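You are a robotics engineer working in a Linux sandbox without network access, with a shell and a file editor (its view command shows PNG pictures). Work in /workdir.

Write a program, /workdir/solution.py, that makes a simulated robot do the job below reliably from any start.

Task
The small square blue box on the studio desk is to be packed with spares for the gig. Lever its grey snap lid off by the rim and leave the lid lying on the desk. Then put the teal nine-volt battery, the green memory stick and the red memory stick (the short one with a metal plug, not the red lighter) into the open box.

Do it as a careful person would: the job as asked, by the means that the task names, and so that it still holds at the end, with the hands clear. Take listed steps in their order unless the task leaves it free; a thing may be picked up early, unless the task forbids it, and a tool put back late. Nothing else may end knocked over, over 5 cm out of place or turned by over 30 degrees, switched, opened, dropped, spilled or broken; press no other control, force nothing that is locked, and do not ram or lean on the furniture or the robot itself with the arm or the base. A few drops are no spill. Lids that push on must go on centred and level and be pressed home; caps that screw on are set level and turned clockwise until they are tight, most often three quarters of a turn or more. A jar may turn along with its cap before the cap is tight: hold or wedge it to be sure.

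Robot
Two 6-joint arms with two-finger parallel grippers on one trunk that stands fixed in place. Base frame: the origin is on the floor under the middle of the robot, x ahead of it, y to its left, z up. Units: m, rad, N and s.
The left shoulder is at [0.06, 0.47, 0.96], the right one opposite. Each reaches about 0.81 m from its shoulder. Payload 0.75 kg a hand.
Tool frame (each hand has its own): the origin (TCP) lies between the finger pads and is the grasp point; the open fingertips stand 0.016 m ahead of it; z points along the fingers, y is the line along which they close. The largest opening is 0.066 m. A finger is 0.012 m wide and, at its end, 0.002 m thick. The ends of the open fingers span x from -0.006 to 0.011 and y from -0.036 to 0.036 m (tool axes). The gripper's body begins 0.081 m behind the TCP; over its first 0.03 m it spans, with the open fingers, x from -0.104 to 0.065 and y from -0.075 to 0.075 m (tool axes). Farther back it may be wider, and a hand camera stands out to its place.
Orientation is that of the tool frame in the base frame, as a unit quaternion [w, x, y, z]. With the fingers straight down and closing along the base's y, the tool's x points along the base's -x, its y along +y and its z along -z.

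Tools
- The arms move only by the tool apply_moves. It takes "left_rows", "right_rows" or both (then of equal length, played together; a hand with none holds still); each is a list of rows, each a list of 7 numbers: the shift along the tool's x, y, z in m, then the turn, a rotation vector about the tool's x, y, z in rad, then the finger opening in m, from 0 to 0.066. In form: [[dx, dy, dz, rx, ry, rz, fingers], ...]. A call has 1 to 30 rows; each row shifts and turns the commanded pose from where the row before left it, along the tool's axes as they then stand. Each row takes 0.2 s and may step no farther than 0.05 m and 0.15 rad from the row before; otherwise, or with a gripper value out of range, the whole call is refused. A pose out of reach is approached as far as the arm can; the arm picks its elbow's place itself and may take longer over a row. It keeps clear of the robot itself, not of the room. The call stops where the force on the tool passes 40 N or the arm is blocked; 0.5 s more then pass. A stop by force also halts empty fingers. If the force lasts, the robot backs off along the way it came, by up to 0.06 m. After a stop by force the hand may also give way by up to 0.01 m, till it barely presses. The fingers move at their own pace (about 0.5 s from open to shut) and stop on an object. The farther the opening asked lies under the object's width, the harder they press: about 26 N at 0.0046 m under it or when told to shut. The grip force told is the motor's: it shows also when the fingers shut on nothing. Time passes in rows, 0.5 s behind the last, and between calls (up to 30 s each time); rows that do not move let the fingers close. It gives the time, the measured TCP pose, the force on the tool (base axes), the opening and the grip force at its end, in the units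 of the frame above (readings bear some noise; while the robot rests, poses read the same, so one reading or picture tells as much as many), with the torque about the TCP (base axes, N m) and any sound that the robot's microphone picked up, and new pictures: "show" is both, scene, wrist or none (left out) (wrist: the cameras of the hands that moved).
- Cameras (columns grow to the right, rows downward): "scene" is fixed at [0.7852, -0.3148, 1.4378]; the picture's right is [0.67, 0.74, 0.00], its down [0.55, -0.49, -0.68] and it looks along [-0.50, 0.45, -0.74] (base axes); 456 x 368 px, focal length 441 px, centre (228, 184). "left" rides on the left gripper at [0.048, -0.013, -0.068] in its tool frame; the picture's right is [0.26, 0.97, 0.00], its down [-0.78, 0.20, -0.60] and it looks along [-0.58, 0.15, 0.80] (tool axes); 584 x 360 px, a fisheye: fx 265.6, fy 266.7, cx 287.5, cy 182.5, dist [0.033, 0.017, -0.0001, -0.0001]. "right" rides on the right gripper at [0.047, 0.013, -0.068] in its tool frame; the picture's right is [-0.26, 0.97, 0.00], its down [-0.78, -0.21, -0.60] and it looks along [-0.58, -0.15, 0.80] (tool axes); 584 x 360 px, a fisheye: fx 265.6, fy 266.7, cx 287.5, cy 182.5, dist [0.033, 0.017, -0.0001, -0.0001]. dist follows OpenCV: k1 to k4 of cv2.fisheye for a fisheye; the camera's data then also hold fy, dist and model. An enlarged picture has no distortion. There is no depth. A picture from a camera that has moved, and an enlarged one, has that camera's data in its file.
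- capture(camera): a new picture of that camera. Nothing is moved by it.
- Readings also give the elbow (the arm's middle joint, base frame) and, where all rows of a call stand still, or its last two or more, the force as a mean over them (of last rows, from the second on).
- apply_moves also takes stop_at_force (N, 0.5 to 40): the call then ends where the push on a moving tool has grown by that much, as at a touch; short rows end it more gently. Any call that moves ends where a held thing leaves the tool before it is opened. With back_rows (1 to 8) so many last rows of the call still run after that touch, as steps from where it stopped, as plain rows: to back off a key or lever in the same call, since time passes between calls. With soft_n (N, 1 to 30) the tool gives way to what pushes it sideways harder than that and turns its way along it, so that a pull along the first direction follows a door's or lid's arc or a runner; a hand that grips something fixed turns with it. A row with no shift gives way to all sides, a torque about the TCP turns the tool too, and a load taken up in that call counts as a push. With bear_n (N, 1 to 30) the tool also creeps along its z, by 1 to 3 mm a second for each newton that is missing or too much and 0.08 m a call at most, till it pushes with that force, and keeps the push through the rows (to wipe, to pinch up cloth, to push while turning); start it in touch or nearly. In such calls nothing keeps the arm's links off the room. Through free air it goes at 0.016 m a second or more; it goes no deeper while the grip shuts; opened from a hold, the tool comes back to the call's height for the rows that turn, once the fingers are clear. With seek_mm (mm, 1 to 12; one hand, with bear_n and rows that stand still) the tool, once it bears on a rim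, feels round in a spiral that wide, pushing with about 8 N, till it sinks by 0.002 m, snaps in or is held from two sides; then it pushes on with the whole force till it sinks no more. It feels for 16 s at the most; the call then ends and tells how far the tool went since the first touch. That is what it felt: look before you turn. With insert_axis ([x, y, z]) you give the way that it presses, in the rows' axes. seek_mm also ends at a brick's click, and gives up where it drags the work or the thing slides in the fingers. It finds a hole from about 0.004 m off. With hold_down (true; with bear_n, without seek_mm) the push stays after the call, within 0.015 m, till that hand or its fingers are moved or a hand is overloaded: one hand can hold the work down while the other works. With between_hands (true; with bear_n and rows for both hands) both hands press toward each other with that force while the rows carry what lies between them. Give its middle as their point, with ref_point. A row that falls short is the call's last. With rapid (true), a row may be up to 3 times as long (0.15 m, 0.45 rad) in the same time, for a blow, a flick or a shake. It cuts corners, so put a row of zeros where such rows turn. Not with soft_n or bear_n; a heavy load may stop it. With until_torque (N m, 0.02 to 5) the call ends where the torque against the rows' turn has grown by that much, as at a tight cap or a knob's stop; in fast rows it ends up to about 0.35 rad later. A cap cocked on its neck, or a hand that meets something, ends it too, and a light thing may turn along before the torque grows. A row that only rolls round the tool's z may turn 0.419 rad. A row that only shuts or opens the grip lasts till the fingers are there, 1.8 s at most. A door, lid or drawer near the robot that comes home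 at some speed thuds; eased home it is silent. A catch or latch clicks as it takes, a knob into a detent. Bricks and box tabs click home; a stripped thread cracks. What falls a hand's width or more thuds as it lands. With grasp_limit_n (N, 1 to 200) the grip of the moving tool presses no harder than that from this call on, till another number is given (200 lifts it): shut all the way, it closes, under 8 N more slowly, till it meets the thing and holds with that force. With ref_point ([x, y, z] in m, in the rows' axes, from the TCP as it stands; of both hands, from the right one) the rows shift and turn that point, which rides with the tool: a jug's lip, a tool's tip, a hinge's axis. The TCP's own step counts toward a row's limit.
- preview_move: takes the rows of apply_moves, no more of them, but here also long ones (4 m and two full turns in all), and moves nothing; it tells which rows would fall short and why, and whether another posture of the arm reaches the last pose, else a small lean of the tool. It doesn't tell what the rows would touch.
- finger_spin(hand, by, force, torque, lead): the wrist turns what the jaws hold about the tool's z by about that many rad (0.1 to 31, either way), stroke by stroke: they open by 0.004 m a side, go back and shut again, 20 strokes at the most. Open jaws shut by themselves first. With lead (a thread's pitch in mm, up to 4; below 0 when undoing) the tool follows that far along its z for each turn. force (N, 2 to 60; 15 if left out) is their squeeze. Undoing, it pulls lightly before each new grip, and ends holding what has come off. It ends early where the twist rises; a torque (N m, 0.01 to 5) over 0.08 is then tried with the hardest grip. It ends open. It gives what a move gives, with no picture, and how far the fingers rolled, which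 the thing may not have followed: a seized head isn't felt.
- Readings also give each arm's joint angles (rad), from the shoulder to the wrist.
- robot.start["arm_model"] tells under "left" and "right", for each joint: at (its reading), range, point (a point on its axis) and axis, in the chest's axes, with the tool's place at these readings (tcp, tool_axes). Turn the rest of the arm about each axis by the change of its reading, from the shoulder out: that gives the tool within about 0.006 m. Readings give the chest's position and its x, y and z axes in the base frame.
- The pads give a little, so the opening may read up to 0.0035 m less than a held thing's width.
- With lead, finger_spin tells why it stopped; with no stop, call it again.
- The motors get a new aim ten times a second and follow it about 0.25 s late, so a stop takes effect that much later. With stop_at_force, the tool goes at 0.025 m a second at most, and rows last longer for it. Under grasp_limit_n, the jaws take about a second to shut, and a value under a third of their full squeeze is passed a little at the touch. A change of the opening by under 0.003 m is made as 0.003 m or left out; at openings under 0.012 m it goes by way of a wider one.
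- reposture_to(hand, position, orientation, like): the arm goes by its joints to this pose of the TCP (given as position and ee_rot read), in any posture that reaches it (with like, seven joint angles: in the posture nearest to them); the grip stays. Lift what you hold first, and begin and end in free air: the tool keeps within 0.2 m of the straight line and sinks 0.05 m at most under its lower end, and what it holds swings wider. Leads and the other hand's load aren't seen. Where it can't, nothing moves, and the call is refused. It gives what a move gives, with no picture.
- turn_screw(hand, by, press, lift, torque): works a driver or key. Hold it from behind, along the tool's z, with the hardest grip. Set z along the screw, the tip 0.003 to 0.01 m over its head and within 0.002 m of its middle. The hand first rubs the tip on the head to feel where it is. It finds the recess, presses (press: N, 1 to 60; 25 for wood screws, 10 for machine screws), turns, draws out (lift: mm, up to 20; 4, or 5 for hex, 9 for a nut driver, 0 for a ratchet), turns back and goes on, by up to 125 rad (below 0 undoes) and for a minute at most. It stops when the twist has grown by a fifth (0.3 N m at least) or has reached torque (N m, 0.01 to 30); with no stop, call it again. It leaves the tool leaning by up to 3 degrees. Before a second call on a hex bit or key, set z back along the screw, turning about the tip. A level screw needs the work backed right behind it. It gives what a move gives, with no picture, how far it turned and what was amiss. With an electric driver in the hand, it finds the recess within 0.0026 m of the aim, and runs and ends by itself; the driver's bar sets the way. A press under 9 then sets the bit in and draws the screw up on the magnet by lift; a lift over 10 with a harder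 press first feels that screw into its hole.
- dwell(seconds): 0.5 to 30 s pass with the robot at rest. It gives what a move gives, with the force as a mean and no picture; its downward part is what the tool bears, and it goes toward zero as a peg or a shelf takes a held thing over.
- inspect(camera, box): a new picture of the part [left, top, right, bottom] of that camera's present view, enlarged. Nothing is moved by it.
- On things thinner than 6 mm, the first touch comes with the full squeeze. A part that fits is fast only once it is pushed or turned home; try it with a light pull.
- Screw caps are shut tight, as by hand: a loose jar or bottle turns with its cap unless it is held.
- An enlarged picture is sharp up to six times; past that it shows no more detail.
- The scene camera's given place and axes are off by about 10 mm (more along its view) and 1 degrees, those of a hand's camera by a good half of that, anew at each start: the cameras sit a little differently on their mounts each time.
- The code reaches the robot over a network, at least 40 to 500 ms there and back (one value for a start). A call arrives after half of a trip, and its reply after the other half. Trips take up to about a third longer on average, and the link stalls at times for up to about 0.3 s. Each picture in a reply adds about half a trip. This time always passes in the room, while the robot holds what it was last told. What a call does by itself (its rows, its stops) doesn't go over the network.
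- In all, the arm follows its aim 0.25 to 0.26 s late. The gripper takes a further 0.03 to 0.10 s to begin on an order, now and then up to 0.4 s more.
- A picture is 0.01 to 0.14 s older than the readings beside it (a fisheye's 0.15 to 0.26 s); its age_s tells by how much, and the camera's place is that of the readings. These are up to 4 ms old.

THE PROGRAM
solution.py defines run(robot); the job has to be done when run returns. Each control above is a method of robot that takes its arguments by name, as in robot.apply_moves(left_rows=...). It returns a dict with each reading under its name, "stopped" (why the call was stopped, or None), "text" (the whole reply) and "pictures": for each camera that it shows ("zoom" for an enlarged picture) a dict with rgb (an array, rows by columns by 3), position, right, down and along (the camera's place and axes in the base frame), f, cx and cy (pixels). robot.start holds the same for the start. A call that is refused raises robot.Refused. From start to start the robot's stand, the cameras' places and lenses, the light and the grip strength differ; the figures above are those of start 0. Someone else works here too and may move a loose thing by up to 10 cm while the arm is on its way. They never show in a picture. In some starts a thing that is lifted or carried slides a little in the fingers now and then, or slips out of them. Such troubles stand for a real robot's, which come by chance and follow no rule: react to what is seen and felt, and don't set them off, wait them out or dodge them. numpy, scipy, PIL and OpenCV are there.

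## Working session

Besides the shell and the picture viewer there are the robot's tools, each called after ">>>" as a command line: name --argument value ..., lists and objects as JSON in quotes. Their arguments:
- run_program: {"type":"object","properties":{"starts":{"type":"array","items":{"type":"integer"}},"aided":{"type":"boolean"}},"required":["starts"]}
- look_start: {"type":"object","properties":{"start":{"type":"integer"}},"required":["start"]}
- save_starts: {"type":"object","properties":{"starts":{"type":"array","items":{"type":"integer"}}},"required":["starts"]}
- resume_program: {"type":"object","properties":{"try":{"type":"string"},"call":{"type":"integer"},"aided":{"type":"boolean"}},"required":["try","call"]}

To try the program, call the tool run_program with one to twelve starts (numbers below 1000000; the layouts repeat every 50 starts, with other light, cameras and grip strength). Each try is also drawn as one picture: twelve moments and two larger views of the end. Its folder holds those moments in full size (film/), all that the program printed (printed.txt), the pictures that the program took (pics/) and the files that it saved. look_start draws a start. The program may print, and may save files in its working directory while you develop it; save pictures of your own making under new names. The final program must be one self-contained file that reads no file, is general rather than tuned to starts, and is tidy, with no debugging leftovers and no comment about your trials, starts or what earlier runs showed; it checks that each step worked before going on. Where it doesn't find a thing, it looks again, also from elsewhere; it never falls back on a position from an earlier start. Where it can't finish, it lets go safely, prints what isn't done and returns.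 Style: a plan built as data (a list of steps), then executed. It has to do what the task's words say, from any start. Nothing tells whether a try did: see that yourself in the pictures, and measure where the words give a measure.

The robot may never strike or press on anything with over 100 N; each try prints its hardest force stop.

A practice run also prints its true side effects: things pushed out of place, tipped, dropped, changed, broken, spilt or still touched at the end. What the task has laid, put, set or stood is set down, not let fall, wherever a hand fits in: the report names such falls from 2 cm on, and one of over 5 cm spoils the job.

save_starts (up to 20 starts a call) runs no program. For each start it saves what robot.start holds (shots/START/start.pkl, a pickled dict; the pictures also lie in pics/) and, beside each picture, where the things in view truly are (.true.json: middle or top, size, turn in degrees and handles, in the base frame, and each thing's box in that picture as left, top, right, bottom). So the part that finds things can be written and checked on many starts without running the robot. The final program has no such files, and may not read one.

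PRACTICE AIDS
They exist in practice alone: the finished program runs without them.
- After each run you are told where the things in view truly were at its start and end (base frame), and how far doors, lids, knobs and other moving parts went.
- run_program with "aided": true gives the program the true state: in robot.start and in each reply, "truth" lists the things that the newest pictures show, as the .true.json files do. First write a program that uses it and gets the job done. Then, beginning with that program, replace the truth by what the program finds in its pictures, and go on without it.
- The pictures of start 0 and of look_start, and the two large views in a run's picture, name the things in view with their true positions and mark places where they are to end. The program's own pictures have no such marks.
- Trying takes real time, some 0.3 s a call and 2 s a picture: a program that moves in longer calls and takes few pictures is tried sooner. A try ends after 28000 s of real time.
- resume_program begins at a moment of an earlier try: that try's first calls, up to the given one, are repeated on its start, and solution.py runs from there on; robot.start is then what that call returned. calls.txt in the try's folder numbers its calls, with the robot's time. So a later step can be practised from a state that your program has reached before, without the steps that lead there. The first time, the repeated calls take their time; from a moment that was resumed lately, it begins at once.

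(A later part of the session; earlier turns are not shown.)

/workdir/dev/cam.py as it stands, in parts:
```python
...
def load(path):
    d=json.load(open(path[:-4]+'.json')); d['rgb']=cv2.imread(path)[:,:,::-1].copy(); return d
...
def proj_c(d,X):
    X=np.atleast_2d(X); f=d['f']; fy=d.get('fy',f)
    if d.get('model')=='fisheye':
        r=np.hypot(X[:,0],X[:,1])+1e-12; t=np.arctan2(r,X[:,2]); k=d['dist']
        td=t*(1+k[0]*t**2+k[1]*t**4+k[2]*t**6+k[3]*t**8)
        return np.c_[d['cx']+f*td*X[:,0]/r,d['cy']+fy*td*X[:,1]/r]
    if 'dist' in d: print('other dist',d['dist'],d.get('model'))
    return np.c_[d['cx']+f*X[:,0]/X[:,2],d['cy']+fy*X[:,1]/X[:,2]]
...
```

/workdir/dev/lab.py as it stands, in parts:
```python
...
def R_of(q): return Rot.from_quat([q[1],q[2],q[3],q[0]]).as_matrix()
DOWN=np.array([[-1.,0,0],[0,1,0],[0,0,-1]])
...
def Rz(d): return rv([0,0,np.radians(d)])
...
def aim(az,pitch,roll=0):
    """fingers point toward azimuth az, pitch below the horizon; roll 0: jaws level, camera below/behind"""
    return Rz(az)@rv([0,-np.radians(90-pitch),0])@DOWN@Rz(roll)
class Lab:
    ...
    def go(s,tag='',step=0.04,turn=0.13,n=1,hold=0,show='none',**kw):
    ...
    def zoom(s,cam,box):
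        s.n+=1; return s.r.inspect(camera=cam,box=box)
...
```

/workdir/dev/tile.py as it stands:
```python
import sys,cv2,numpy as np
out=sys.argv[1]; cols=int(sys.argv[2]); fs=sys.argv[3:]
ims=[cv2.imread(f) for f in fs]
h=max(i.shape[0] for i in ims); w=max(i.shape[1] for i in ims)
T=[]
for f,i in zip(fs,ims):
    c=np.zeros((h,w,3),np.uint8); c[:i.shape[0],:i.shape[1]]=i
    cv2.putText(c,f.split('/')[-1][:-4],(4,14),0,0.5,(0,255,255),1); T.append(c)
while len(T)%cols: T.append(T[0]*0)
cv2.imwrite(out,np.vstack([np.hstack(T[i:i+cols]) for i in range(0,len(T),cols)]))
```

View /workdir/viz/t.png

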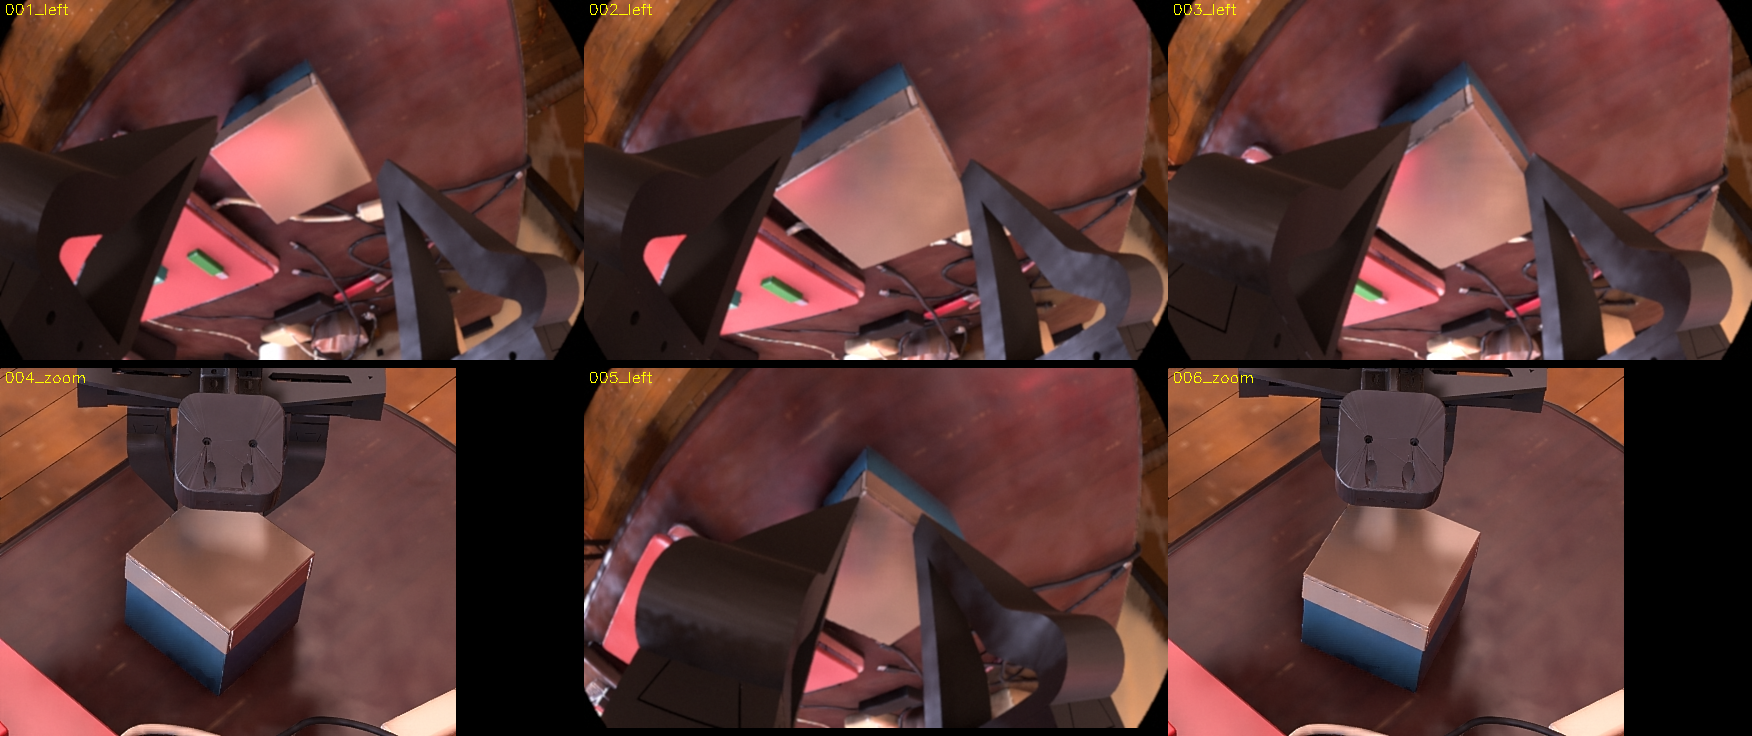

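```bash
cd /workdir/runs/007_start0/pics; ls *.png | tr '\n' ' '; Z=($(ls *zoom.png)); Rr=($(ls *right.png)); python3 /workdir/dev/tile.py /workdir/viz/t.png 3 ${Z[0]} ${Z[2]} ${Z[6]} ${Z[1]} ${Z[5]} ${Z[7]} ${Rr[2]} ${Rr[4]} ${Rr[5]}
```

```text
000_left.png 000_right.png 000_scene.png 001_left.png 001_right.png 001_scene.png 002_left.png 002_right.png 003_zoom.png 004_zoom.png 005_left.png 005_right.png 006_zoom.png 007_zoom.png 009_left.png 009_right.png 010_zoom.png 011_zoom.png 012_left.png 012_right.png 013_zoom.png 014_zoom.png 
```

View /workdir/viz/t.png

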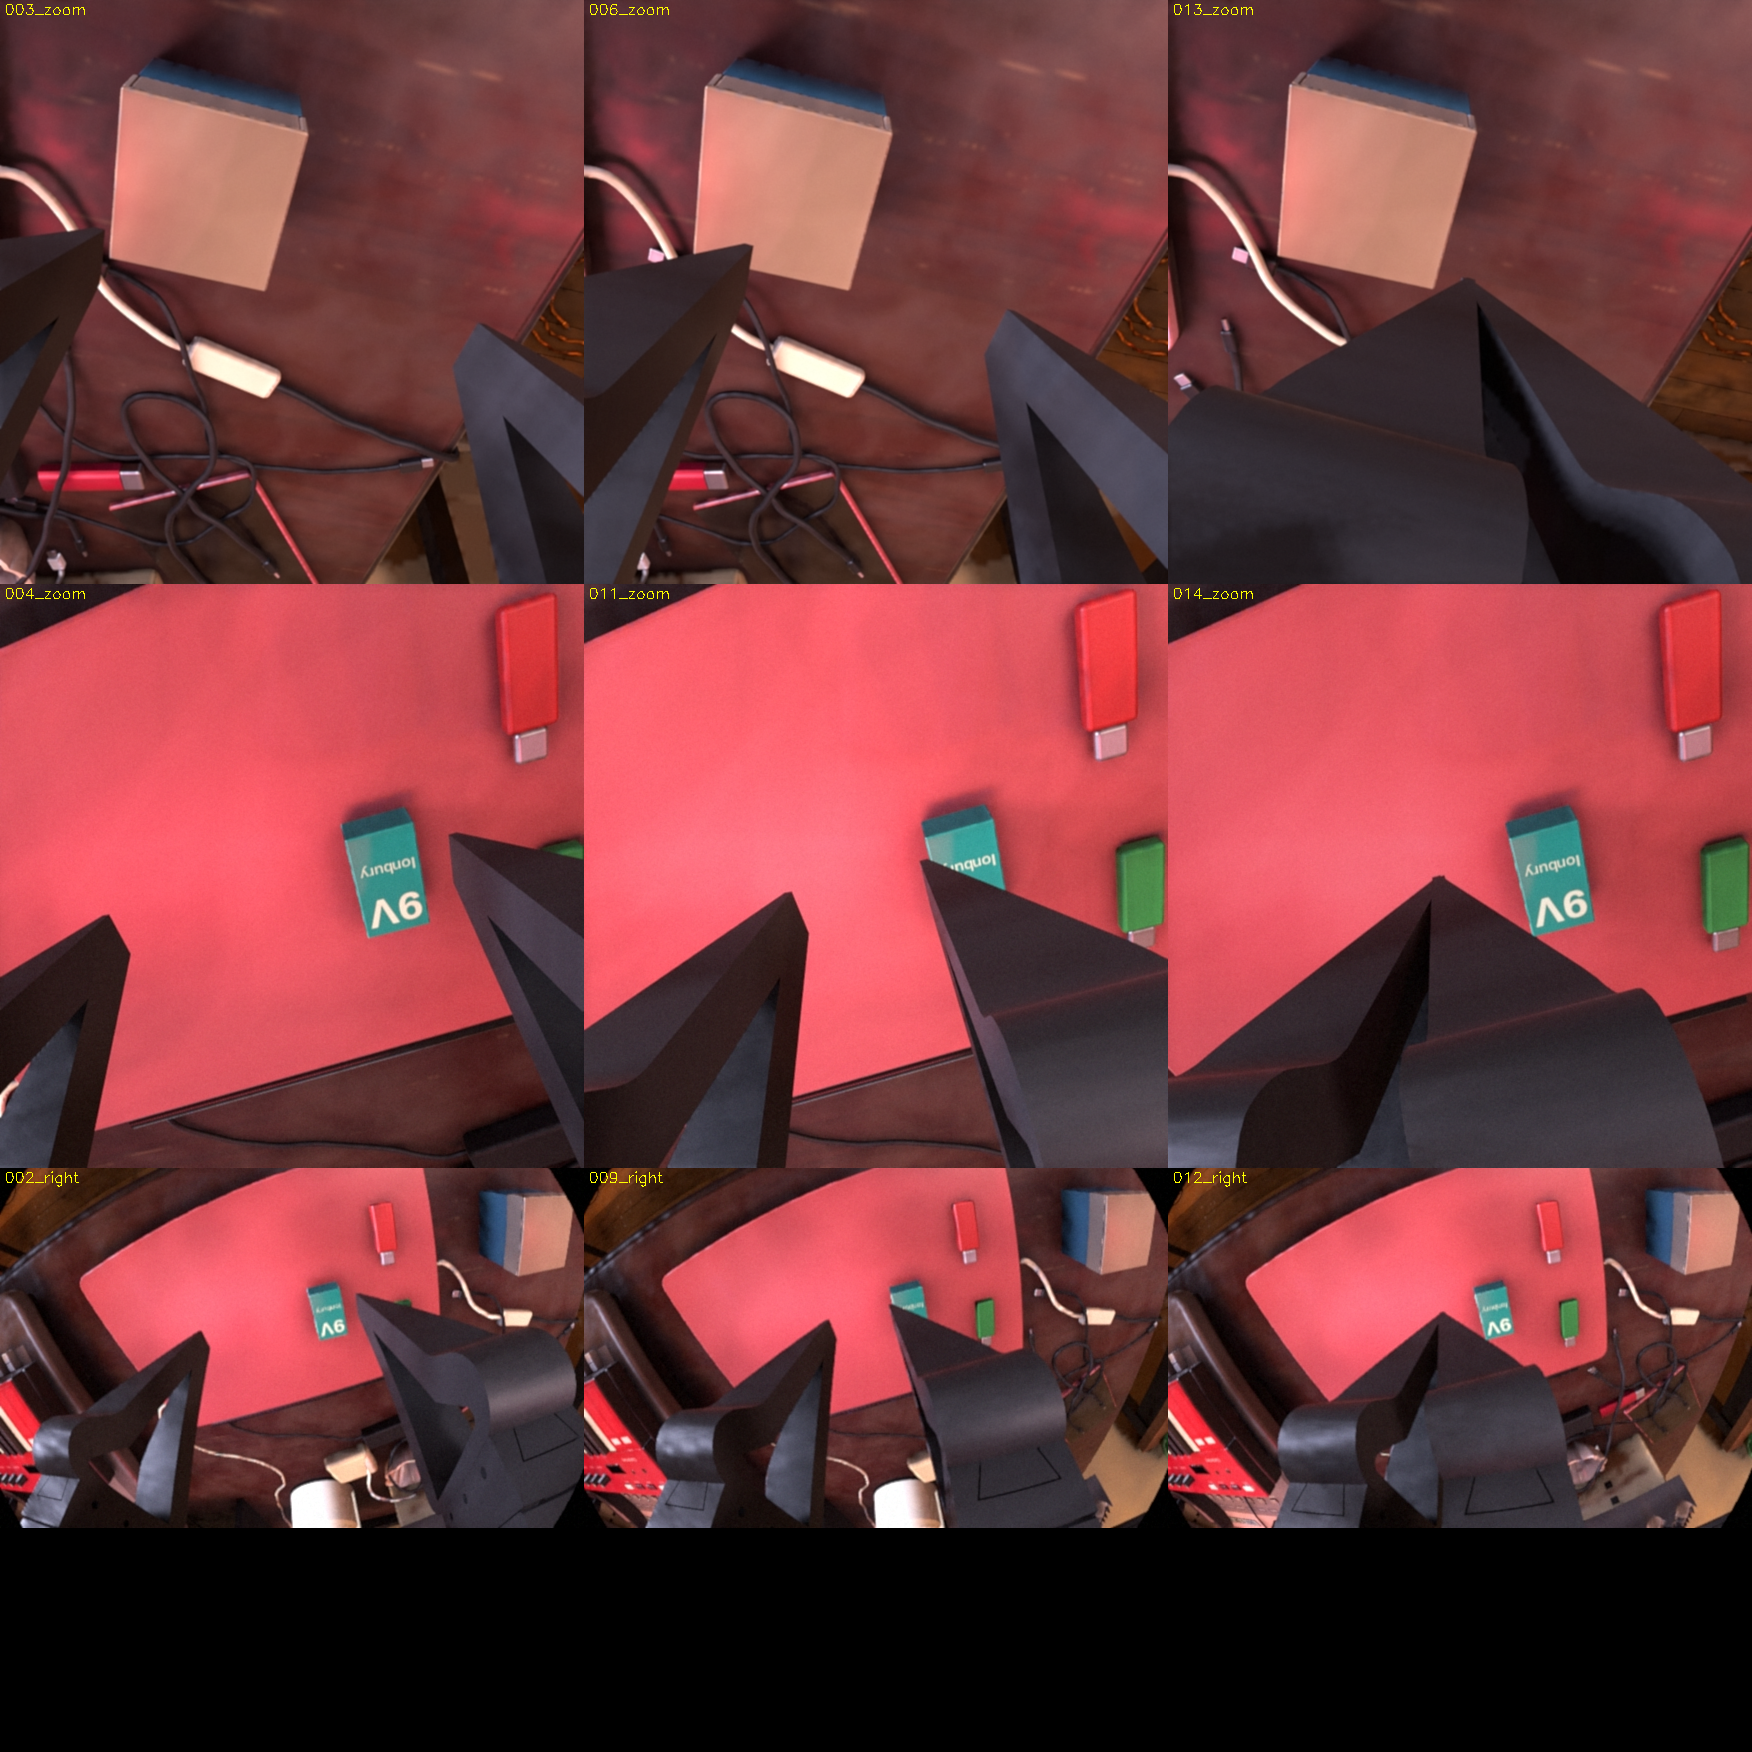

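```bash
cd /workdir; cat > dev/fingerfit.py <<'E'
import sys; sys.path.insert(0,'/workdir/dev')
from cam import *
from scipy.optimize import least_squares
import glob
np.set_printoptions(precision=4,suppress=True,linewidth=200)
def nominal(hand):
    s=1 if hand=='left' else -1
    along=np.array([-0.5767,s*0.153,0.8025]); right=np.array([s*0.2575,0.9663,0])
    right-=along*(right@along)/(along@along)
    along/=np.linalg.norm(along); right/=np.linalg.norm(right)
    return np.array([0.0476,-s*0.0127,-0.0678]),np.c_[right,np.cross(along,right),along]
def segs(m,w,side):
    d,t,ox,oy,ix,iy,xa=m
    Ain=np.array([xa,d,.016]);Aout=np.array([xa,d+t,.016]);B=np.array([-.006,d,.016])
    S=[(Aout+0.002*np.array([ox,oy,-1]),Aout+0.025*np.array([ox,oy,-1])),(Ain*.85+B*.15,B*.85+Ain*.15),(B+0.002*np.array([ix,iy,-1]),B+0.035*np.array([ix,iy,-1]))]
    f=lambda P:(P+[0,w/2,0])*[1,side,1]
    return [(f(a),f(b)) for a,b in S]
def pts(m,x,hand,w):
    p,R=nominal(hand); p=p+x[:3]; R=Rot.from_rotvec(x[3:]).as_matrix()@R
    P=[];Q=[]
    for side in(-1,1):
        for k,(a,b) in enumerate(segs(m,w,side)):
            if k>0 and side*p[1]>w/2-0.008: continue
            if k>0 and w<0.01: continue
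            X=np.linspace(a,b,12); P.append(X); Q.append(X+(b-a)*0.01)
    return (np.vstack(P)-p)@R,(np.vstack(Q)-p)@R
def search(img,uv,n,r):
    s=np.arange(-r,r+.01,0.5); t=np.c_[-n[:,1],n[:,0]]; prof=0
    for o in(-2,-1,0,1,2):
        M=(uv[:,None]+o*t[:,None]+s[None,:,None]*n[:,None]).astype(np.float32)
        prof=prof+cv2.remap(img,M[...,0],M[...,1],cv2.INTER_LINEAR,borderMode=cv2.BORDER_REPLICATE)/5
    g=np.linalg.norm(prof[:,4:]-prof[:,:-4],axis=2); s=s[2:-2]
    i=np.clip(g.argmax(1),1,len(s)-2); k=np.arange(len(i)); a,b,c=g[k,i-1],g[k,i],g[k,i+1]
    return s[i]+np.clip(0.25*(a-c)/(a-2*b+c-1e-9),-.5,.5),b
if __name__=='__main__':
    data=[]
    for gi,(run,hand) in enumerate([(r,h) for r in('007_start0','007_start4') for h in('left','right')]):
        Z=sorted(glob.glob(f'runs/{run}/pics/*zoom.png'))[(hand=='right')::2]
        for z,w in zip(Z,(0.066,0.045,0.025,0.0)):
            d=load(z); d['img']=cv2.GaussianBlur(np.sqrt(d['rgb'].astype(np.float32)),(0,0),0.8); data.append((gi,hand,w,d))
    m=np.array([0.0005,0.001,0.35,0.5,0.0,0.0,0.006]); X=np.zeros((4,6))
    # coarse: maximise edge strength over camera offsets
    for gi in range(4):
        best=None
        G=[(h,w,d,np.linalg.norm(np.dstack([cv2.Sobel(d['img'],cv2.CV_32F,1,0),cv2.Sobel(d['img'],cv2.CV_32F,0,1)]),axis=2)) for g,h,w,d in data if g==gi]
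        G=[(h,w,d,cv2.GaussianBlur(np.minimum(e,6),(0,0),4)) for h,w,d,e in G]
        for dx in np.arange(-.012,.0121,.001):
          for dy in np.arange(-.012,.0121,.001):
            for dz in np.arange(-.012,.0121,.002):
                x=np.array([dx,dy,dz,0,0,0]); sc=0
                for h,w,d,e in G[:2]:
                    uv=np.clip(proj_c(d,pts(m,x,h,w)[0]),0,583).astype(int); sc+=e[uv[:,1],uv[:,0]].mean()
                if best is None or sc>best[0]: best=(sc,x)
        X[gi]=best[1]; print(best)
    for r in(25,15,10,6,4,3):
        obs=[]
        for gi,h,w,d in data:
            P,Q=pts(m,X[gi],h,w); uv=proj_c(d,P); t=proj_c(d,Q)-uv; t/=np.linalg.norm(t,axis=1)[:,None]; n=np.c_[-t[:,1],t[:,0]]
            s,g=search(d['img'],uv,n,r); ok=(uv>3).all(1)&(uv<580).all(1)&(g>0.8)
            obs.append((uv+s[:,None]*n,n,ok,X[gi].copy()))
        def res(v):
            mm=v[:7];XX=v[7:].reshape(4,6); o=[]
            for (gi,h,w,d),(q,n,ok,x0) in zip(data,obs):
                P=pts(mm,XX[gi],h,w)[0]
                if len(P)!=len(q): o.append(np.zeros(ok.sum())+1); continue
                o.append(((proj_c(d,P)-q)*n).sum(1)[ok])
            o.append((XX[:,3:]/0.01).ravel()*0.5); o.append([(mm[6]-0.006)/0.001])
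            return np.concatenate(o)
        o=least_squares(res,np.r_[m,X.ravel()],loss='cauchy',f_scale=r/6,x_scale='jac'); m=o.x[:7];X=o.x[7:].reshape(4,6)
        print(r,m,np.median(abs(o.fun)))
    print(X*[1000,1000,1000,57.3,57.3,57.3])
    ims=[]
    for gi,h,w,d in data:
        im=d['rgb'][:,:,::-1].copy()
        for u in proj_c(d,pts(m,X[gi],h,w)[0]): cv2.circle(im,tuple(np.round(u*8).astype(int)),12,(0,255,0),-1,cv2.LINE_AA,3)
        ims.append(cv2.resize(im,None,fx=.5,fy=.5,interpolation=cv2.INTER_AREA))
    cv2.imwrite('viz/t.png',np.vstack([np.hstack(ims[i:i+4]) for i in range(0,16,4)]))
E
time python3 dev/fingerfit.py
```

```text
(np.float32(4.607312), array([ 0.001, -0.007, -0.006,  0.   ,  0.   ,  0.   ]))
(np.float32(5.0895205), array([ 0.008,  0.005, -0.01 ,  0.   ,  0.   ,  0.   ]))
(np.float32(4.9502516), array([-0.007, -0.001,  0.006,  0.   ,  0.   ,  0.   ]))
(np.float32(5.1881046), array([ 0.004,  0.006, -0.008,  0.   ,  0.   ,  0.   ]))
25 [-0.0001 -0.0009  0.1656  0.469  -0.2778  0.0683  0.0045] 0.6005993684678985
15 [-0.      0.0003  0.2156  0.4224 -0.3113  0.0798  0.0042] 0.388258024060984
10 [-0.0001  0.0004  0.2052  0.4199 -0.3285  0.0833  0.0043] 0.2705410089866547
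6 [-0.0001  0.0004  0.2005  0.429  -0.3405  0.0878  0.0043] 0.2056796853808041
4 [-0.0001  0.0004  0.1974  0.4347 -0.3489  0.091   0.0043] 0.18229483574953725
3 [-0.0001  0.0003  0.1978  0.4364 -0.3468  0.0905  0.0043] 0.16783772143687706
[[ -3.6933  -4.8086  -3.2316   0.6214   0.3016  -0.1699]
 [  3.2522   6.5464  -9.9477   0.4916   0.2398   0.2434]
 [-10.7385  -0.9961   7.9777  -0.4964   0.3875  -0.2594]
 [  0.0488   5.5415  -6.8323   0.0914   0.25    -0.1209]]
real	0m18.190s
user	0m22.284s
sys	0m0.200s
```

View /workdir/viz/t.png

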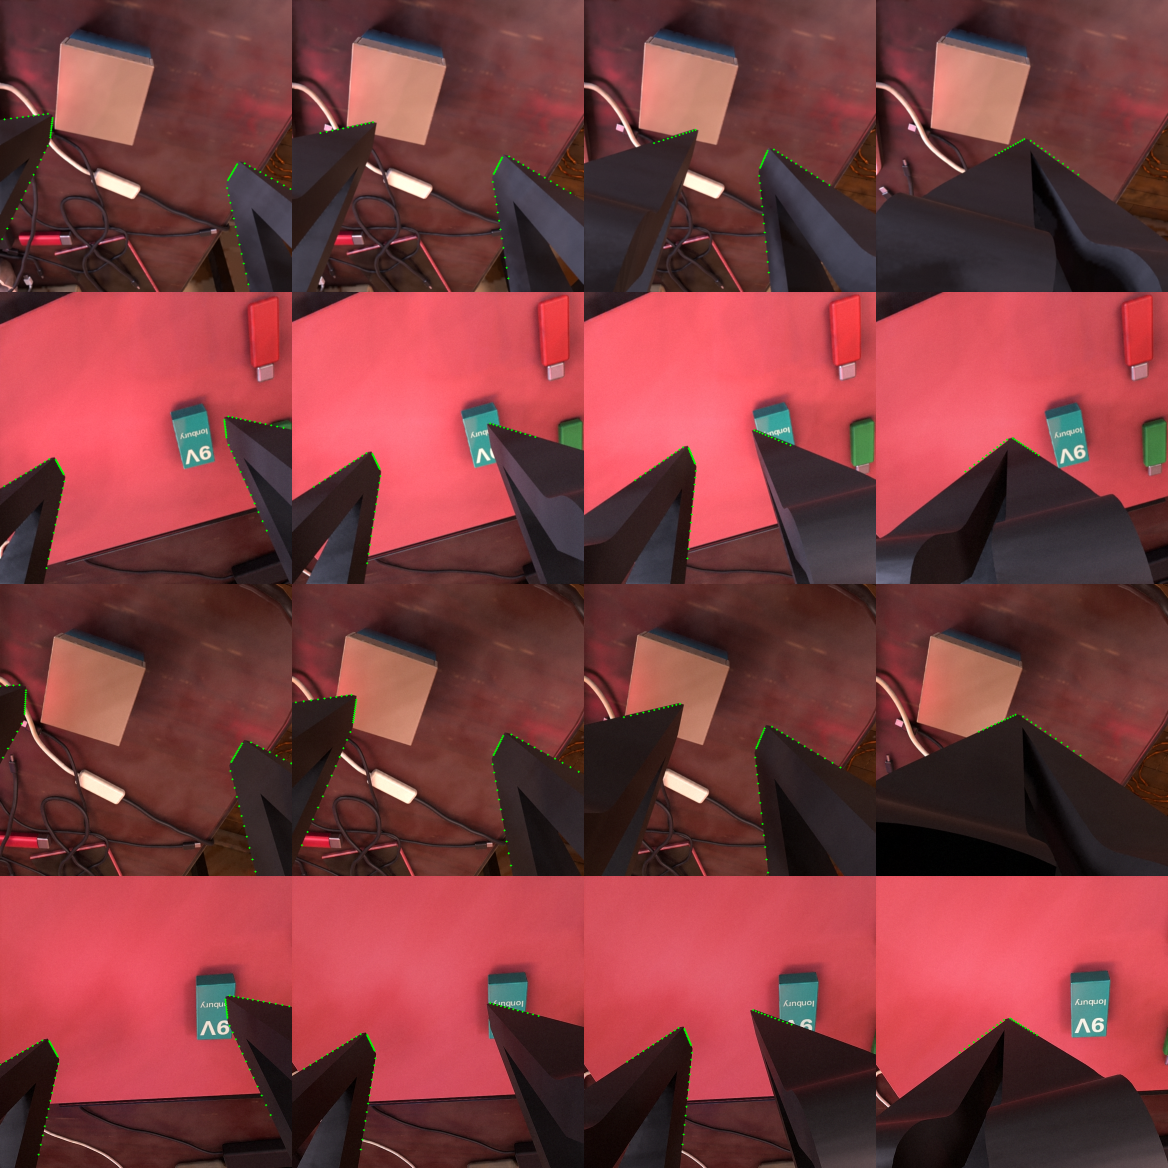

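```bash
cd /workdir; cat > dev/vis.py <<'E'
import numpy as np, cv2
from scipy.optimize import least_squares
from scipy.spatial.transform import Rotation as Rot

def unit(v):
    v=np.asarray(v,float); return v/np.linalg.norm(v,axis=-1,keepdims=True)
def turn(v): return Rot.from_rotvec(v).as_matrix()
def pose(R=None,p=(0,0,0)):
    T=np.eye(4); T[:3,3]=p
    if R is not None: T[:3,:3]=R
    return T
def inv(T): return pose(T[:3,:3].T,-T[:3,:3].T@T[:3,3])
def apply(T,P): return np.asarray(P)@T[:3,:3].T+T[:3,3]
def nudge(T,x): return pose(turn(x[3:])@T[:3,:3],T[:3,3]+x[:3])

class View:
    def __init__(self,pic):
        self.rgb=np.asarray(pic['rgb'],np.uint8); self.h,self.w=self.rgb.shape[:2]
        self.f=np.array([pic['f'],pic.get('fy',pic['f'])],float); self.c=np.array([pic['cx'],pic['cy']],float)
        self.k=np.array(pic['dist'],float) if pic.get('model')=='fisheye' else None
        u,_,v=np.linalg.svd(np.array([pic['right'],pic['down'],pic['along']],float).T)
        self.told=pose(u@v,pic['position'])
        self.tone=cv2.GaussianBlur(np.sqrt(self.rgb.astype(np.float32)+4),(0,0),0.7)
    def project(self,P):
        if self.k is None: return self.c+self.f*P[...,:2]/np.maximum(P[...,2:],1e-4)
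        r=np.linalg.norm(P[...,:2],axis=-1,keepdims=True)+1e-12
        t=np.arctan2(r,P[...,2:]); t2=t*t; k=self.k
        return self.c+self.f*P[...,:2]/r*t*(1+t2*(k[0]+t2*(k[1]+t2*(k[2]+t2*k[3]))))
    def rays(self,uv):
        q=(np.asarray(uv,float)-self.c)/self.f
        if self.k is None: return unit(np.concatenate([q,np.ones_like(q[...,:1])],-1))
        d=np.linalg.norm(q,axis=-1,keepdims=True)+1e-12; t=d.copy(); k=self.k
        for _ in range(8):
            t2=t*t; t=d/(1+t2*(k[0]+t2*(k[1]+t2*(k[2]+t2*k[3]))))
        return np.concatenate([q/d*np.sin(t),np.cos(t)],-1)
    def inside(self,uv,m=3):
        ok=(uv[...,0]>m)&(uv[...,0]<self.w-1-m)&(uv[...,1]>m)&(uv[...,1]<self.h-1-m)
        if self.k is not None: ok&=np.linalg.norm((uv-self.c)/self.f,axis=-1)<1.13
        return ok
    def sample(self,uv,img=None):
        img=self.tone if img is None else img
        flat=np.asarray(uv,np.float32).reshape(-1,2); n=len(flat)
        flat=np.concatenate([flat,np.zeros((-n%1024,2),np.float32)]).reshape(-1,1024,2)
        out=cv2.remap(img,flat,None,cv2.INTER_LINEAR,borderMode=cv2.BORDER_REPLICATE)
        return out.reshape((-1,)+img.shape[2:])[:n].reshape(uv.shape[:-1]+img.shape[2:])
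    def normals(self,P,D):
        uv=self.project(P); t=self.project(P+1e-4*D)-uv
        t/=np.linalg.norm(t,axis=-1,keepdims=True)+1e-12
        return uv,np.stack([-t[...,1],t[...,0]],-1)
    def step(self,uv,n,gap=1.0):
        return self.sample(uv+gap*n)-self.sample(uv-gap*n)
    def nearest_edges(self,uv,n,reach):
        s=np.arange(-reach-1.5,reach+1.51,0.5); t=np.stack([n[:,1],-n[:,0]],-1)
        line=uv[:,None]+s[None,:,None]*n[:,None]
        prof=sum(self.sample(line+o*t[:,None]) for o in(-1.5,0,1.5))/3
        g=np.linalg.norm(prof[:,4:]-prof[:,:-4],axis=2); s=s[2:-2]
        peak=(g[:,1:-1]>=g[:,:-2])&(g[:,1:-1]>=g[:,2:])
        merit=peak*np.sqrt(g[:,1:-1])*np.exp(-0.5*(s[1:-1]/reach)**2)
        i=merit.argmax(1)+1; k=np.arange(len(i)); a,b,c=g[k,i-1],g[k,i],g[k,i+1]
        return s[i]+np.clip(0.25*(a-c)/(a-2*b+c-1e-9),-.25,.25),b*peak.any(1)

TIP_Z=0.016; TIP_X=(-0.0025,0.0078)
def finger_edges(w,eye):
    L=[]
    for side in(-1,1):
        a=np.array([TIP_X[1],w/2-0.0001,TIP_Z]); b=np.array([TIP_X[0],w/2-0.0001,TIP_Z])
        out=np.array([0.198,0.436,-1]); back=np.array([-0.347,0.09,-1]); o=a+[0,0.0003,0]
        S=[(o+0.002*out,o+0.025*out,14)]
        if side*eye[1]<w/2-0.008 and w>0.01: S+=[(.85*a+.15*b,.15*a+.85*b,8),(b+0.002*back,b+0.035*back,14)]
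        L+=[(p*[1,side,1],q*[1,side,1],n) for p,q,n in S]
    return np.vstack([np.linspace(p,q,n) for p,q,n in L]),np.vstack([np.tile(unit(q-p),(n,1)) for p,q,n in L])
def cuboid(lo,hi):
    return np.vstack([np.eye(3),-np.eye(3)]),np.r_[hi,-np.asarray(lo,float)]
def finger_solids(w,m=0.0015):
    out=[]
    for s in(-1,1):
        N=np.array([[0,-s,-0.09],[0,s,0.436],[1,0,0.198],[-1,0,0.347],[0,0,1]])
        d=np.array([-w/2,w/2+0.0005,TIP_X[1],-TIP_X[0],0])+N[:,2]*TIP_Z+m
        out.append((N,d))
        y=sorted([s*(w/2+0.002),s*(w/2+0.036)])
        out.append(cuboid([-0.03,y[0],-0.09],[0.030,y[1],-0.034]))
    return out
def hidden(eye,P,solids,slack=3e-4):
    D=P-eye; length=np.linalg.norm(D,axis=1); out=np.zeros(len(P),bool)
    for N,d in solids:
        rate=D@N.T; room=d-N@eye
        with np.errstate(divide='ignore',invalid='ignore'): t=room/rate
        enter=np.where(rate<0,t,0).max(1); leave=np.where(rate>0,t,np.inf).min(1)
        missed=((rate==0)&(room<0)).any(1)
        out|=~missed&((np.minimum(leave,1)-np.maximum(enter,0))*length>slack)
    return out

def calibrate(views,nominal):
    """views: [(View, opening)] -> camera pose in the tool frame, quality"""
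    g=np.arange(-0.017,0.0171,0.001); best=None
    R=nominal[:3,:3]
    offs=np.stack(np.meshgrid(g,g,g[::2],indexing='ij'),-1).reshape(-1,3); score=0
    for v,w in views:
        P,D=finger_edges(w,nominal[:3,3]); P,D=P[::2],D[::2]
        uv,n=v.normals((P[None]-nominal[:3,3]-offs[:,None])@R,D@R)
        gap=2.0*v.f[0]/265
        score=score+np.sqrt(np.minimum(np.linalg.norm(v.step(uv,n,gap),axis=-1),5)).mean(1)
    T=nudge(nominal,np.r_[offs[np.argmax(score)],0,0,0]); x=np.r_[T[:3,3]-nominal[:3,3],0,0,0]
    for reach in(5,3,2,1.5):
        obs=[]
        for v,w in views:
            P,D=finger_edges(w,T[:3,3]); C=inv(T)
            uv,n=v.normals(apply(C,P),D@C[:3,:3].T); s,st=v.nearest_edges(uv,n,reach*v.f[0]/265)
            ok=v.inside(uv)&(st>0.5); obs.append((v,P[ok],(uv+s[:,None]*n)[ok],n[ok],len(P)))
        def res(x):
            C=inv(nudge(nominal,x))
            return np.concatenate([((v.project(apply(C,P))-q)*n).sum(1) for v,P,q,n,_ in obs]+[x[3:]/0.01*0.4])
        o=least_squares(res,x,loss='cauchy',f_scale=reach/4,x_scale=[1e-3]*3+[1e-2]*3); x=o.x; T=nudge(nominal,x)
    return T,float((abs(o.fun[:-3])<0.7).sum()/sum(b[4] for b in obs))

class Shape:
    def __init__(self,blocks,spacing=0.004):
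        P=[];D=[];E=[]
        for lo,hi in blocks:
            lo,hi=np.array(lo,float),np.array(hi,float)
            for ax in range(3):
                n=max(2,int((hi[ax]-lo[ax])/spacing))
                for a in(lo,hi):
                    for b in(lo,hi):
                        q=np.zeros((n,3)); q[:,(ax+1)%3]=a[(ax+1)%3]; q[:,(ax+2)%3]=b[(ax+2)%3]
                        q[:,ax]=lo[ax]+(np.arange(n)+.5)/n*(hi[ax]-lo[ax])
                        P.append(q); D.append(np.tile(np.eye(3)[ax],(n,1))); E.append(np.full(n,len(E)))
        self.P,self.D,self.E=np.vstack(P),np.vstack(D),np.concatenate(E)
        self.solids=[cuboid(lo,hi) for lo,hi in blocks]
BODY=([-.035,-.035,0],[.035,.035,.0421]); LID=([-.036,-.036,.042],[.036,.036,.064])
SHUT=Shape([BODY,LID])

def visible(view,cam,shape,T,w):
    """cam: camera in tool frame, T: object in tool frame"""
    ok=~hidden(apply(inv(T),cam[:3,3]),shape.P,shape.solids)
    if w is not None: ok&=~hidden(cam[:3,3],apply(T,shape.P),finger_solids(w))
    return ok&view.inside(view.project(apply(inv(cam)@T,shape.P)))
def fit(view,cam,shape,T,w,shift=30,reaches=(6,4,2.5,1.5)):
    z=view.f[0]/265
    if shift:
        ok=visible(view,cam,shape,T,w); C=inv(cam)@T; c=apply(C,shape.P.mean(0))
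        best=(-1,T)
        for depth in(0.9,0.95,1,1.05,1.1):
          for yaw in(-0.08,0,0.08):
            K=C@pose(turn([0,0,yaw])); K[:3,3]+=c*(depth-1)
            uv,n=view.normals(apply(K,shape.P[ok]),shape.D[ok]@K[:3,:3].T)
            g=np.arange(-shift,shift+.1,2)*z; d=np.stack(np.meshgrid(g,g),-1).reshape(-1,2)
            sc=np.sqrt(np.minimum(np.linalg.norm(view.step(uv[None]+d[:,None],n[None],1.5*z),axis=-1),4)).mean(1)
            i=sc.argmax()
            if sc[i]>best[0]:
                a=unit(c); b=view.rays(view.project(c)+d[i]); best=(sc[i],cam@pose(turn(np.cross(a,b)))@K)
        T=best[1]
    T0=T; mid=pose(None,shape.P.mean(0)); x=np.zeros(6)
    at=lambda x: nudge(T0@mid,x)@inv(mid)
    for reach in reaches:
        ok=visible(view,cam,shape,T,w); C=inv(cam)@T; P=shape.P[ok]
        uv,n=view.normals(apply(C,P),shape.D[ok]@C[:3,:3].T); s,st=view.nearest_edges(uv,n,reach*z)
        q=uv+s[:,None]*n; wt=np.clip(st/1.0,0,1)*(st>0.25); ic=inv(cam)
        res=lambda x: np.r_[((view.project(apply(ic@at(x),P))-q)*n).sum(1)*wt/z,x[:3]/0.02*.3,x[3:]/0.08*.3]
        o=least_squares(res,x,loss='cauchy',f_scale=reach/4,x_scale=[1e-3]*3+[1e-2]*3); x=o.x; T=at(x)
    good=(abs(o.fun[:-6])<0.7*wt)
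    return T,float(good.mean()),int(good.sum())
def overlay(view,cam,items,w,scale=1):
    im=cv2.resize(view.rgb[:,:,::-1],None,fx=scale,fy=scale,interpolation=cv2.INTER_CUBIC)
    def dots(P,col):
        for u in (view.project(P)+.5)*scale-.5: cv2.circle(im,tuple(int(k) for k in np.round(np.clip(u,-999,9999)*8)),8,col,-1,cv2.LINE_AA,3)
    if w is not None: dots(apply(inv(cam),finger_edges(w,cam[:3,3])[0]),(255,255,0))
    for shape,T in items:
        dots(apply(inv(cam)@T,shape.P[visible(view,cam,shape,T,w)]),(0,255,0))
    return im
def nominal(hand):
    s=1 if hand=='left' else -1
    along=unit([-0.5767,s*0.153,0.8025]); right=np.array([s*0.2575,0.9663,0]); right=unit(right-along*(right@along))
    return pose(np.c_[right,np.cross(along,right),along],[0.0476,-s*0.0127,-0.0678])
E
cat > dev/t_cal.py <<'E'
import sys,pickle,time,json; sys.path.insert(0,'/workdir/dev')
from vis import *
np.set_printoptions(precision=2,suppress=True,linewidth=200)
X=[];ims=[]
for s in range(40):
    d=pickle.load(open(f'shots/{s}/start.pkl','rb')); o=[]
    for h in('left','right'):
        v=View(d['pictures'][h]); t=time.time(); T,q=calibrate([(v,0.066)],nominal(h))
        x=np.r_[(T[:3,3]-nominal(h)[:3,3])*1e3,Rot.from_matrix(T[:3,:3]@nominal(h)[:3,:3].T).as_rotvec(degrees=True)]
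        o.append(f'{x} q={q:.2f}'); X.append(np.r_[x,q])
        ims.append((q,overlay(v,T,[],0.066)[60:260,100:480]))
    print(s,*o,round(time.time()-t,2))
X=np.array(X); g=X[:,6]>0.6; print(X[g].mean(0),X[g].std(0))
ims.sort(key=lambda a:a[0]); I=[a[1] for a in ims[:9]]
cv2.imwrite('viz/t.png',np.vstack([np.hstack(I[i:i+3]) for i in range(0,9,3)]))
E
python3 dev/t_cal.py
```

```text
0 [-0.12 -4.01 -3.71  0.69  0.37  0.22] q=0.86 [ 6.64  7.38 -9.29  0.78 -0.05  0.45] q=0.90 0.18
1 [-0.72 -1.76 -5.5   0.13  0.11  0.42] q=0.94 [ 1.02 -0.57 -2.05 -0.44  0.44 -0.05] q=0.99 0.17
2 [ 3.98  3.14 -3.32  0.03  0.6   0.12] q=0.94 [ 2.73  4.21 -4.45 -0.75  0.11  0.54] q=0.75 0.17
3 [  6.82   2.15 -11.88  -0.03   0.53  -0.86] q=0.92 [  7.69  -0.57 -10.13   0.66  -0.08   0.45] q=1.00 0.16
4 [-6.99 -0.77  7.88 -0.63  0.25 -0.07] q=0.93 [ 3.9   5.28 -7.56  0.11  0.14 -0.4 ] q=0.88 0.17
5 [-10.29   1.08   6.55  -0.02   0.28   0.04] q=0.96 [-4.02 -2.89 -7.66  0.38  0.07 -0.08] q=0.92 0.17
6 [  4.2   -1.97 -10.93   0.16   0.18   0.05] q=0.94 [ 5.5  -1.72 -3.85 -0.01  0.06  0.45] q=0.92 0.17
7 [-3.1  -2.05  0.45 -0.43  0.03  0.22] q=0.96 [-7.06  7.44 -1.48 -0.62  0.21  0.06] q=0.86 0.17
8 [ 1.36 -0.27 -3.09 -0.29  0.21 -0.  ] q=0.99 [ 0.69  1.9  -1.42  0.25  0.02  0.35] q=0.94 0.17
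9 [ 3.49 -3.23 -6.14 -0.36  0.45 -0.09] q=0.97 [ 1.05  3.7   0.82 -0.5   0.82 -0.15] q=0.94 0.17
10 [-4.5  -3.87  1.68 -0.2   0.11 -0.02] q=0.96 [-2.81 -1.35 -1.79  0.01 -0.88 -0.08] q=0.93 0.17
11 [ 4.39 -7.87  1.28 -0.03 -0.    0.35] q=0.94 [-6.05 -2.81  6.93  0.08  0.13  0.22] q=0.88 0.17
12 [-4.64  2.94 12.69 -0.15  0.32 -0.27] q=0.94 [ 6.96 -0.86 -3.52 -0.43  0.06  0.93] q=0.96 0.18
13 [ 4.19 -3.93 -2.83 -0.39  0.01 -0.6 ] q=0.97 [-0.98  1.1  -0.7   0.23  0.49  0.5 ] q=0.97 0.18
14 [-6.76  2.71  4.59 -0.52  0.15 -0.02] q=0.96 [-5.62  4.16 -2.18 -0.19 -0.39  0.31] q=0.97 0.17
15 [  5.3   -3.82 -11.94  -0.43   0.26  -0.31] q=0.97 [ 4.6   0.32  1.15  0.08  0.27 -0.12] q=0.92 0.18
16 [-1.56 -2.45  0.06 -0.31 -0.09 -0.47] q=1.00 [ 2.75  3.85 -4.67  0.81  0.56 -0.63] q=0.97 0.17
17 [-6.48  0.23  2.04 -0.17  0.42  0.07] q=1.00 [ 0.73 -3.22 -7.66  0.43  0.02  0.08] q=0.94 0.17
18 [-8.68  2.22  5.16 -0.51  0.51 -0.68] q=0.93 [-0.58  1.98  0.12 -0.44  0.05  0.36] q=0.93 0.18
19 [-1.43 -2.49 -0.77  0.5   0.44 -0.51] q=0.96 [-3.09 -2.76  3.97 -0.28  0.34  0.32] q=0.92 0.18
20 [ 1.15 -0.87  1.99 -0.2   0.41  0.02] q=0.94 [ 0.22  1.7  -3.87  0.2   0.04  0.32] q=0.96 0.17
21 [-7.31 -0.72 10.54 -0.17  0.07  0.11] q=0.90 [-1.12  1.65 -5.49 -1.77  1.58 -0.59] q=0.71 0.19
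22 [ 6.65 -5.45 -1.33  0.61  0.22 -0.78] q=0.93 [-8.01 -2.3   1.55  0.58 -0.07 -0.02] q=0.97 0.18
23 [-7.27  2.96 -3.25 -0.15  0.25  0.05] q=0.97 [-7.79 -9.81  3.44  0.13 -0.11  0.12] q=0.92 0.18
24 [-2.71 -2.7   0.34 -0.14  0.84 -0.38] q=0.99 [ 3.15  1.84 -6.95 -0.46 -0.15  0.09] q=0.92 0.18
25 [-0.05 -2.04  3.69  0.14 -0.21 -0.04] q=0.94 [ 1.22  0.19 -6.62 -0.34  1.25  0.58] q=0.65 0.19
26 [-1.52 -1.92 -1.35 -0.52  0.4   0.2 ] q=0.94 [  3.89   3.53 -11.    -0.08   1.07   0.98] q=0.83 0.19
27 [ 4.15  1.52 -8.18 -0.03  0.66 -0.32] q=0.90 [-6.95 -5.26 -2.88  0.27 -0.36  0.  ] q=0.99 0.18
28 [-6.13  7.35  8.14  0.29  0.09  0.18] q=0.96 [  8.66   2.51 -12.93  -0.88   1.     0.72] q=0.75 0.2
29 [-5.42 -0.87  2.24 -0.7   1.31  0.18] q=0.96 [ 2.6  -2.5  -1.28  0.8   0.52 -0.38] q=0.94 0.18
30 [-2.62 -1.37  3.1  -0.34 -0.24  0.14] q=0.97 [-2.31 -4.15 -1.19  0.29  0.08 -0.1 ] q=0.99 0.17
31 [-4.21  5.21  3.78 -0.44  0.23 -0.34] q=0.93 [-2.54  1.01 -0.8  -0.06 -0.29 -0.1 ] q=0.82 0.18
32 [-3.26  1.55  0.26  0.39  0.22 -0.21] q=0.97 [-9.   -3.42  5.34  0.59  0.19  0.13] q=0.97 0.18
33 [-0.49 -0.58  1.49 -0.38  0.35  0.06] q=0.93 [ 3.69  1.15 -5.1   0.12 -0.1   0.16] q=0.96 0.18
34 [  4.7   -1.41 -10.28  -0.29   0.39  -0.56] q=0.96 [-0.61  1.83 -9.73 -0.37  0.05 -0.47] q=0.64 0.19
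35 [ 3.87  1.7   0.93 -0.4  -0.49 -0.31] q=0.93 [ 2.41  3.06 -3.55 -0.15  0.96  0.44] q=0.79 0.24
36 [-5.29  0.67  3.57 -0.59 -0.1   0.1 ] q=0.96 [ 1.94 -0.94  0.29  0.21  0.87  0.49] q=0.99 0.18
37 [-5.12 -4.22  3.47  0.24 -0.01 -0.03] q=0.99 [  2.32   5.23 -13.79  -1.19   0.72   0.22] q=0.61 0.19
38 [ 7.81  0.45 -8.31 -0.98 -0.38 -0.85] q=0.99 [-0.6   3.72 -0.63 -0.05  0.06 -0.61] q=0.92 0.18
39 [-10.63   9.44   8.73  -0.02   0.39  -0.17] q=0.86 [-5.52  4.    1.15 -0.01 -0.05  0.8 ] q=0.85 0.18
[-0.69  0.15 -1.6  -0.11  0.24  0.01  0.92] [4.83 3.47 5.63 0.46 0.41 0.39 0.08]
```

View /workdir/viz/t.png

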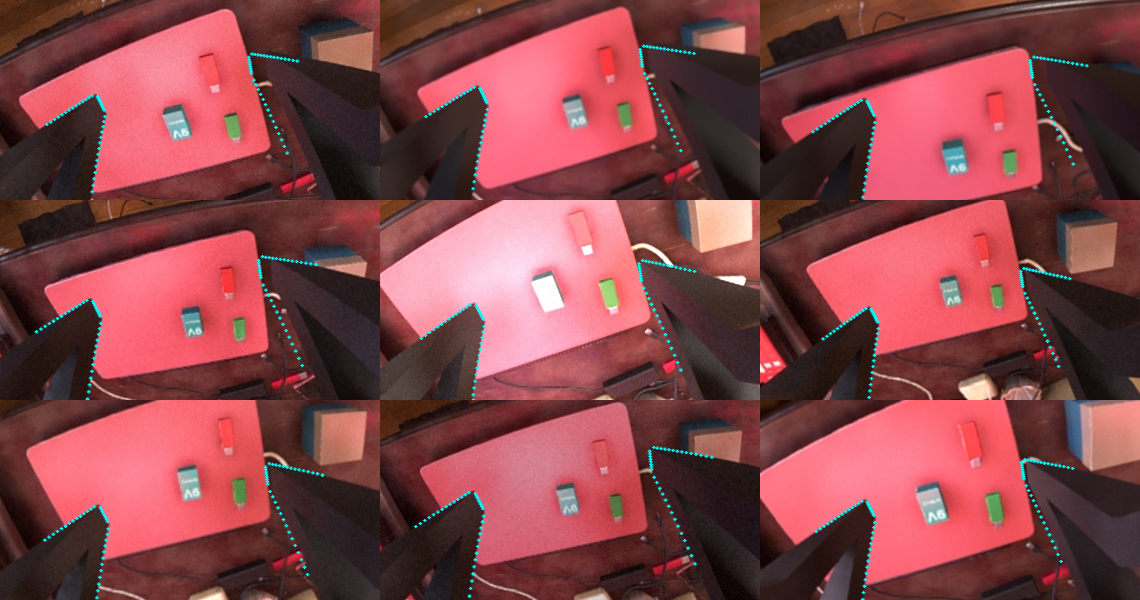

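```bash
cd /workdir; cat >> dev/lab.py <<'E'

import vis
from vis import pose,inv,View,SHUT,Shape,BODY,LID
import cv2
class Lab2(Lab):
    def __init__(s,robot,state=None):
        Lab.__init__(s,robot)
        s.E={h:np.eye(3) for h in s.p}; s.dp={h:np.zeros(3) for h in s.p}; s.cam={}
        s.k=0
        if state:
            import pickle; d=pickle.load(open(state,'rb'))
            for k,v in d.items(): setattr(s,k,v)
        else: s.box=s.true_box(s.last)
    def save(s):
        import pickle; pickle.dump({k:getattr(s,k) for k in('p','R','g','E','dp','cam','box','n')},open(f'state{s.n}.pkl','wb'))
    def true_box(s,r):
        t=[t for t in r.get('truth',[]) if t['name']=='ear plug box']
        if not t: return s.box
        t=t[0]; return pose(Rz((t['yaw']+45)%90-45),[t['centre'][0],t['centre'][1],0.75])
    def calib(s):
        V={h:[(View(s.r.start['pictures'][h]),0.066)] for h in s.p}
        b=s.box[:3,3]
        r=s.go('cal',left=dict(p=b+[-0.05,0.08,0.2],R=DOWN,g=0.045),right=dict(p=b+[-0.03,-0.25,0.2],R=DOWN,g=0.045),hold=3,show='wrist')
        for h in s.p:
            V[h].append((View(r['pictures'][h]),r[h+'_gripper_width'])); s.cam[h],q=vis.calibrate(V[h],vis.nominal(h)); print(h,s.cam[h][:3,3]-vis.nominal(h)[:3,3],q)
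        for h in s.p: s.see(h,r)
    def read(s,h,r=None):
        r=r or s.last; return pose(R_of(r[h+'_ee_rot']),r[h+'_position'])
    def true(s,h):
        T=s.read(h); return pose(s.E[h]@T[:3,:3],T[:3,3]+s.dp[h])
    def see(s,h,r=None,shape=SHUT,shift=24,follow=True):
        if r is None: r=s.last
        v=View(r['pictures'][h])
        if follow: s.box=s.true_box(r)
        w=s.last[h+'_gripper_width']
        T,q,n=vis.fit(v,s.cam[h],shape,inv(s.true(h))@s.box,w,shift=shift)
        H=s.box@inv(T); Rd=s.read(h)
        if q>0.4: s.E[h]=H[:3,:3]@Rd[:3,:3].T; s.dp[h]=H[:3,3]-Rd[:3,3]
        print(f"    see {h} q={q:.2f}/{n} inbox={np.round(inv(T)[:3,3]*1e3,1)} dp={np.round((H[:3,3]-Rd[:3,3])*1e3,1)} E={np.round(Rot.from_matrix(H[:3,:3]@Rd[:3,:3].T).as_rotvec(degrees=True),1)}")
        cv2.imwrite(f'see{s.n:03d}{h[0]}.png',vis.overlay(v,s.cam[h],[(shape,T)],w))
    def goal(s,h,p,R,g=None,comp=False,tip=True):
        """p: fingertip middle in box frame"""
        if tip: p=np.array(p,float)-R@np.array([0.0027,0,0.016])
        G=s.box@pose(R,p); d=dict(p=G[:3,3]-s.dp[h],R=s.E[h].T@G[:3,:3])
        if comp:
            d['p']=d['p']+s.p[h]-s.read(h)[:3,3]
        if g is not None: d['g']=g
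        return d
    def to(s,tag,see=True,comp=False,**kw):
        hs=[h for h in('left','right') if h in kw]
        for h in hs: kw[h]=s.goal(h,*kw[h],comp=comp)
        kw.setdefault('hold',2); kw.setdefault('show','wrist' if see else 'none')
        r=s.go(tag,**kw)
        if see:
            for h in hs: s.see(h,r)
        return r
E
cat > solution.py <<'E'
import sys; sys.path.insert(0,'/workdir/dev')
from lab import *
def run(robot):
    L=Lab2(robot); L.calib()
    u=np.array([-1,1,0])/2**.5
    R=aim(-45,90); p=u*(0.051-0.016)
    L.to('over',left=(p+[0,0,0.11],R,0.066))
    L.to('over',left=(p+[0,0,0.075],R,0.066),step=0.015)
    L.to('down',left=(p+[0,0,0.046],R,0.066),step=0.01,comp=True)
    L.to('down',left=(p+[0,0,0.046],R,0.066),step=0.01,comp=True)
    L.go('close',left=dict(g=0.0),hold=3,show='both',grasp_limit_n=10)
    L.go('lift',left=dict(d=[0,0,0.025]),step=0.005,hold=2,show='both')
    L.zoom('scene',[230,165,340,275])
    L.go('lower',left=dict(d=[0,0,-0.025]),step=0.005,hold=2,show='both')
E
```

```text
(no output)
```

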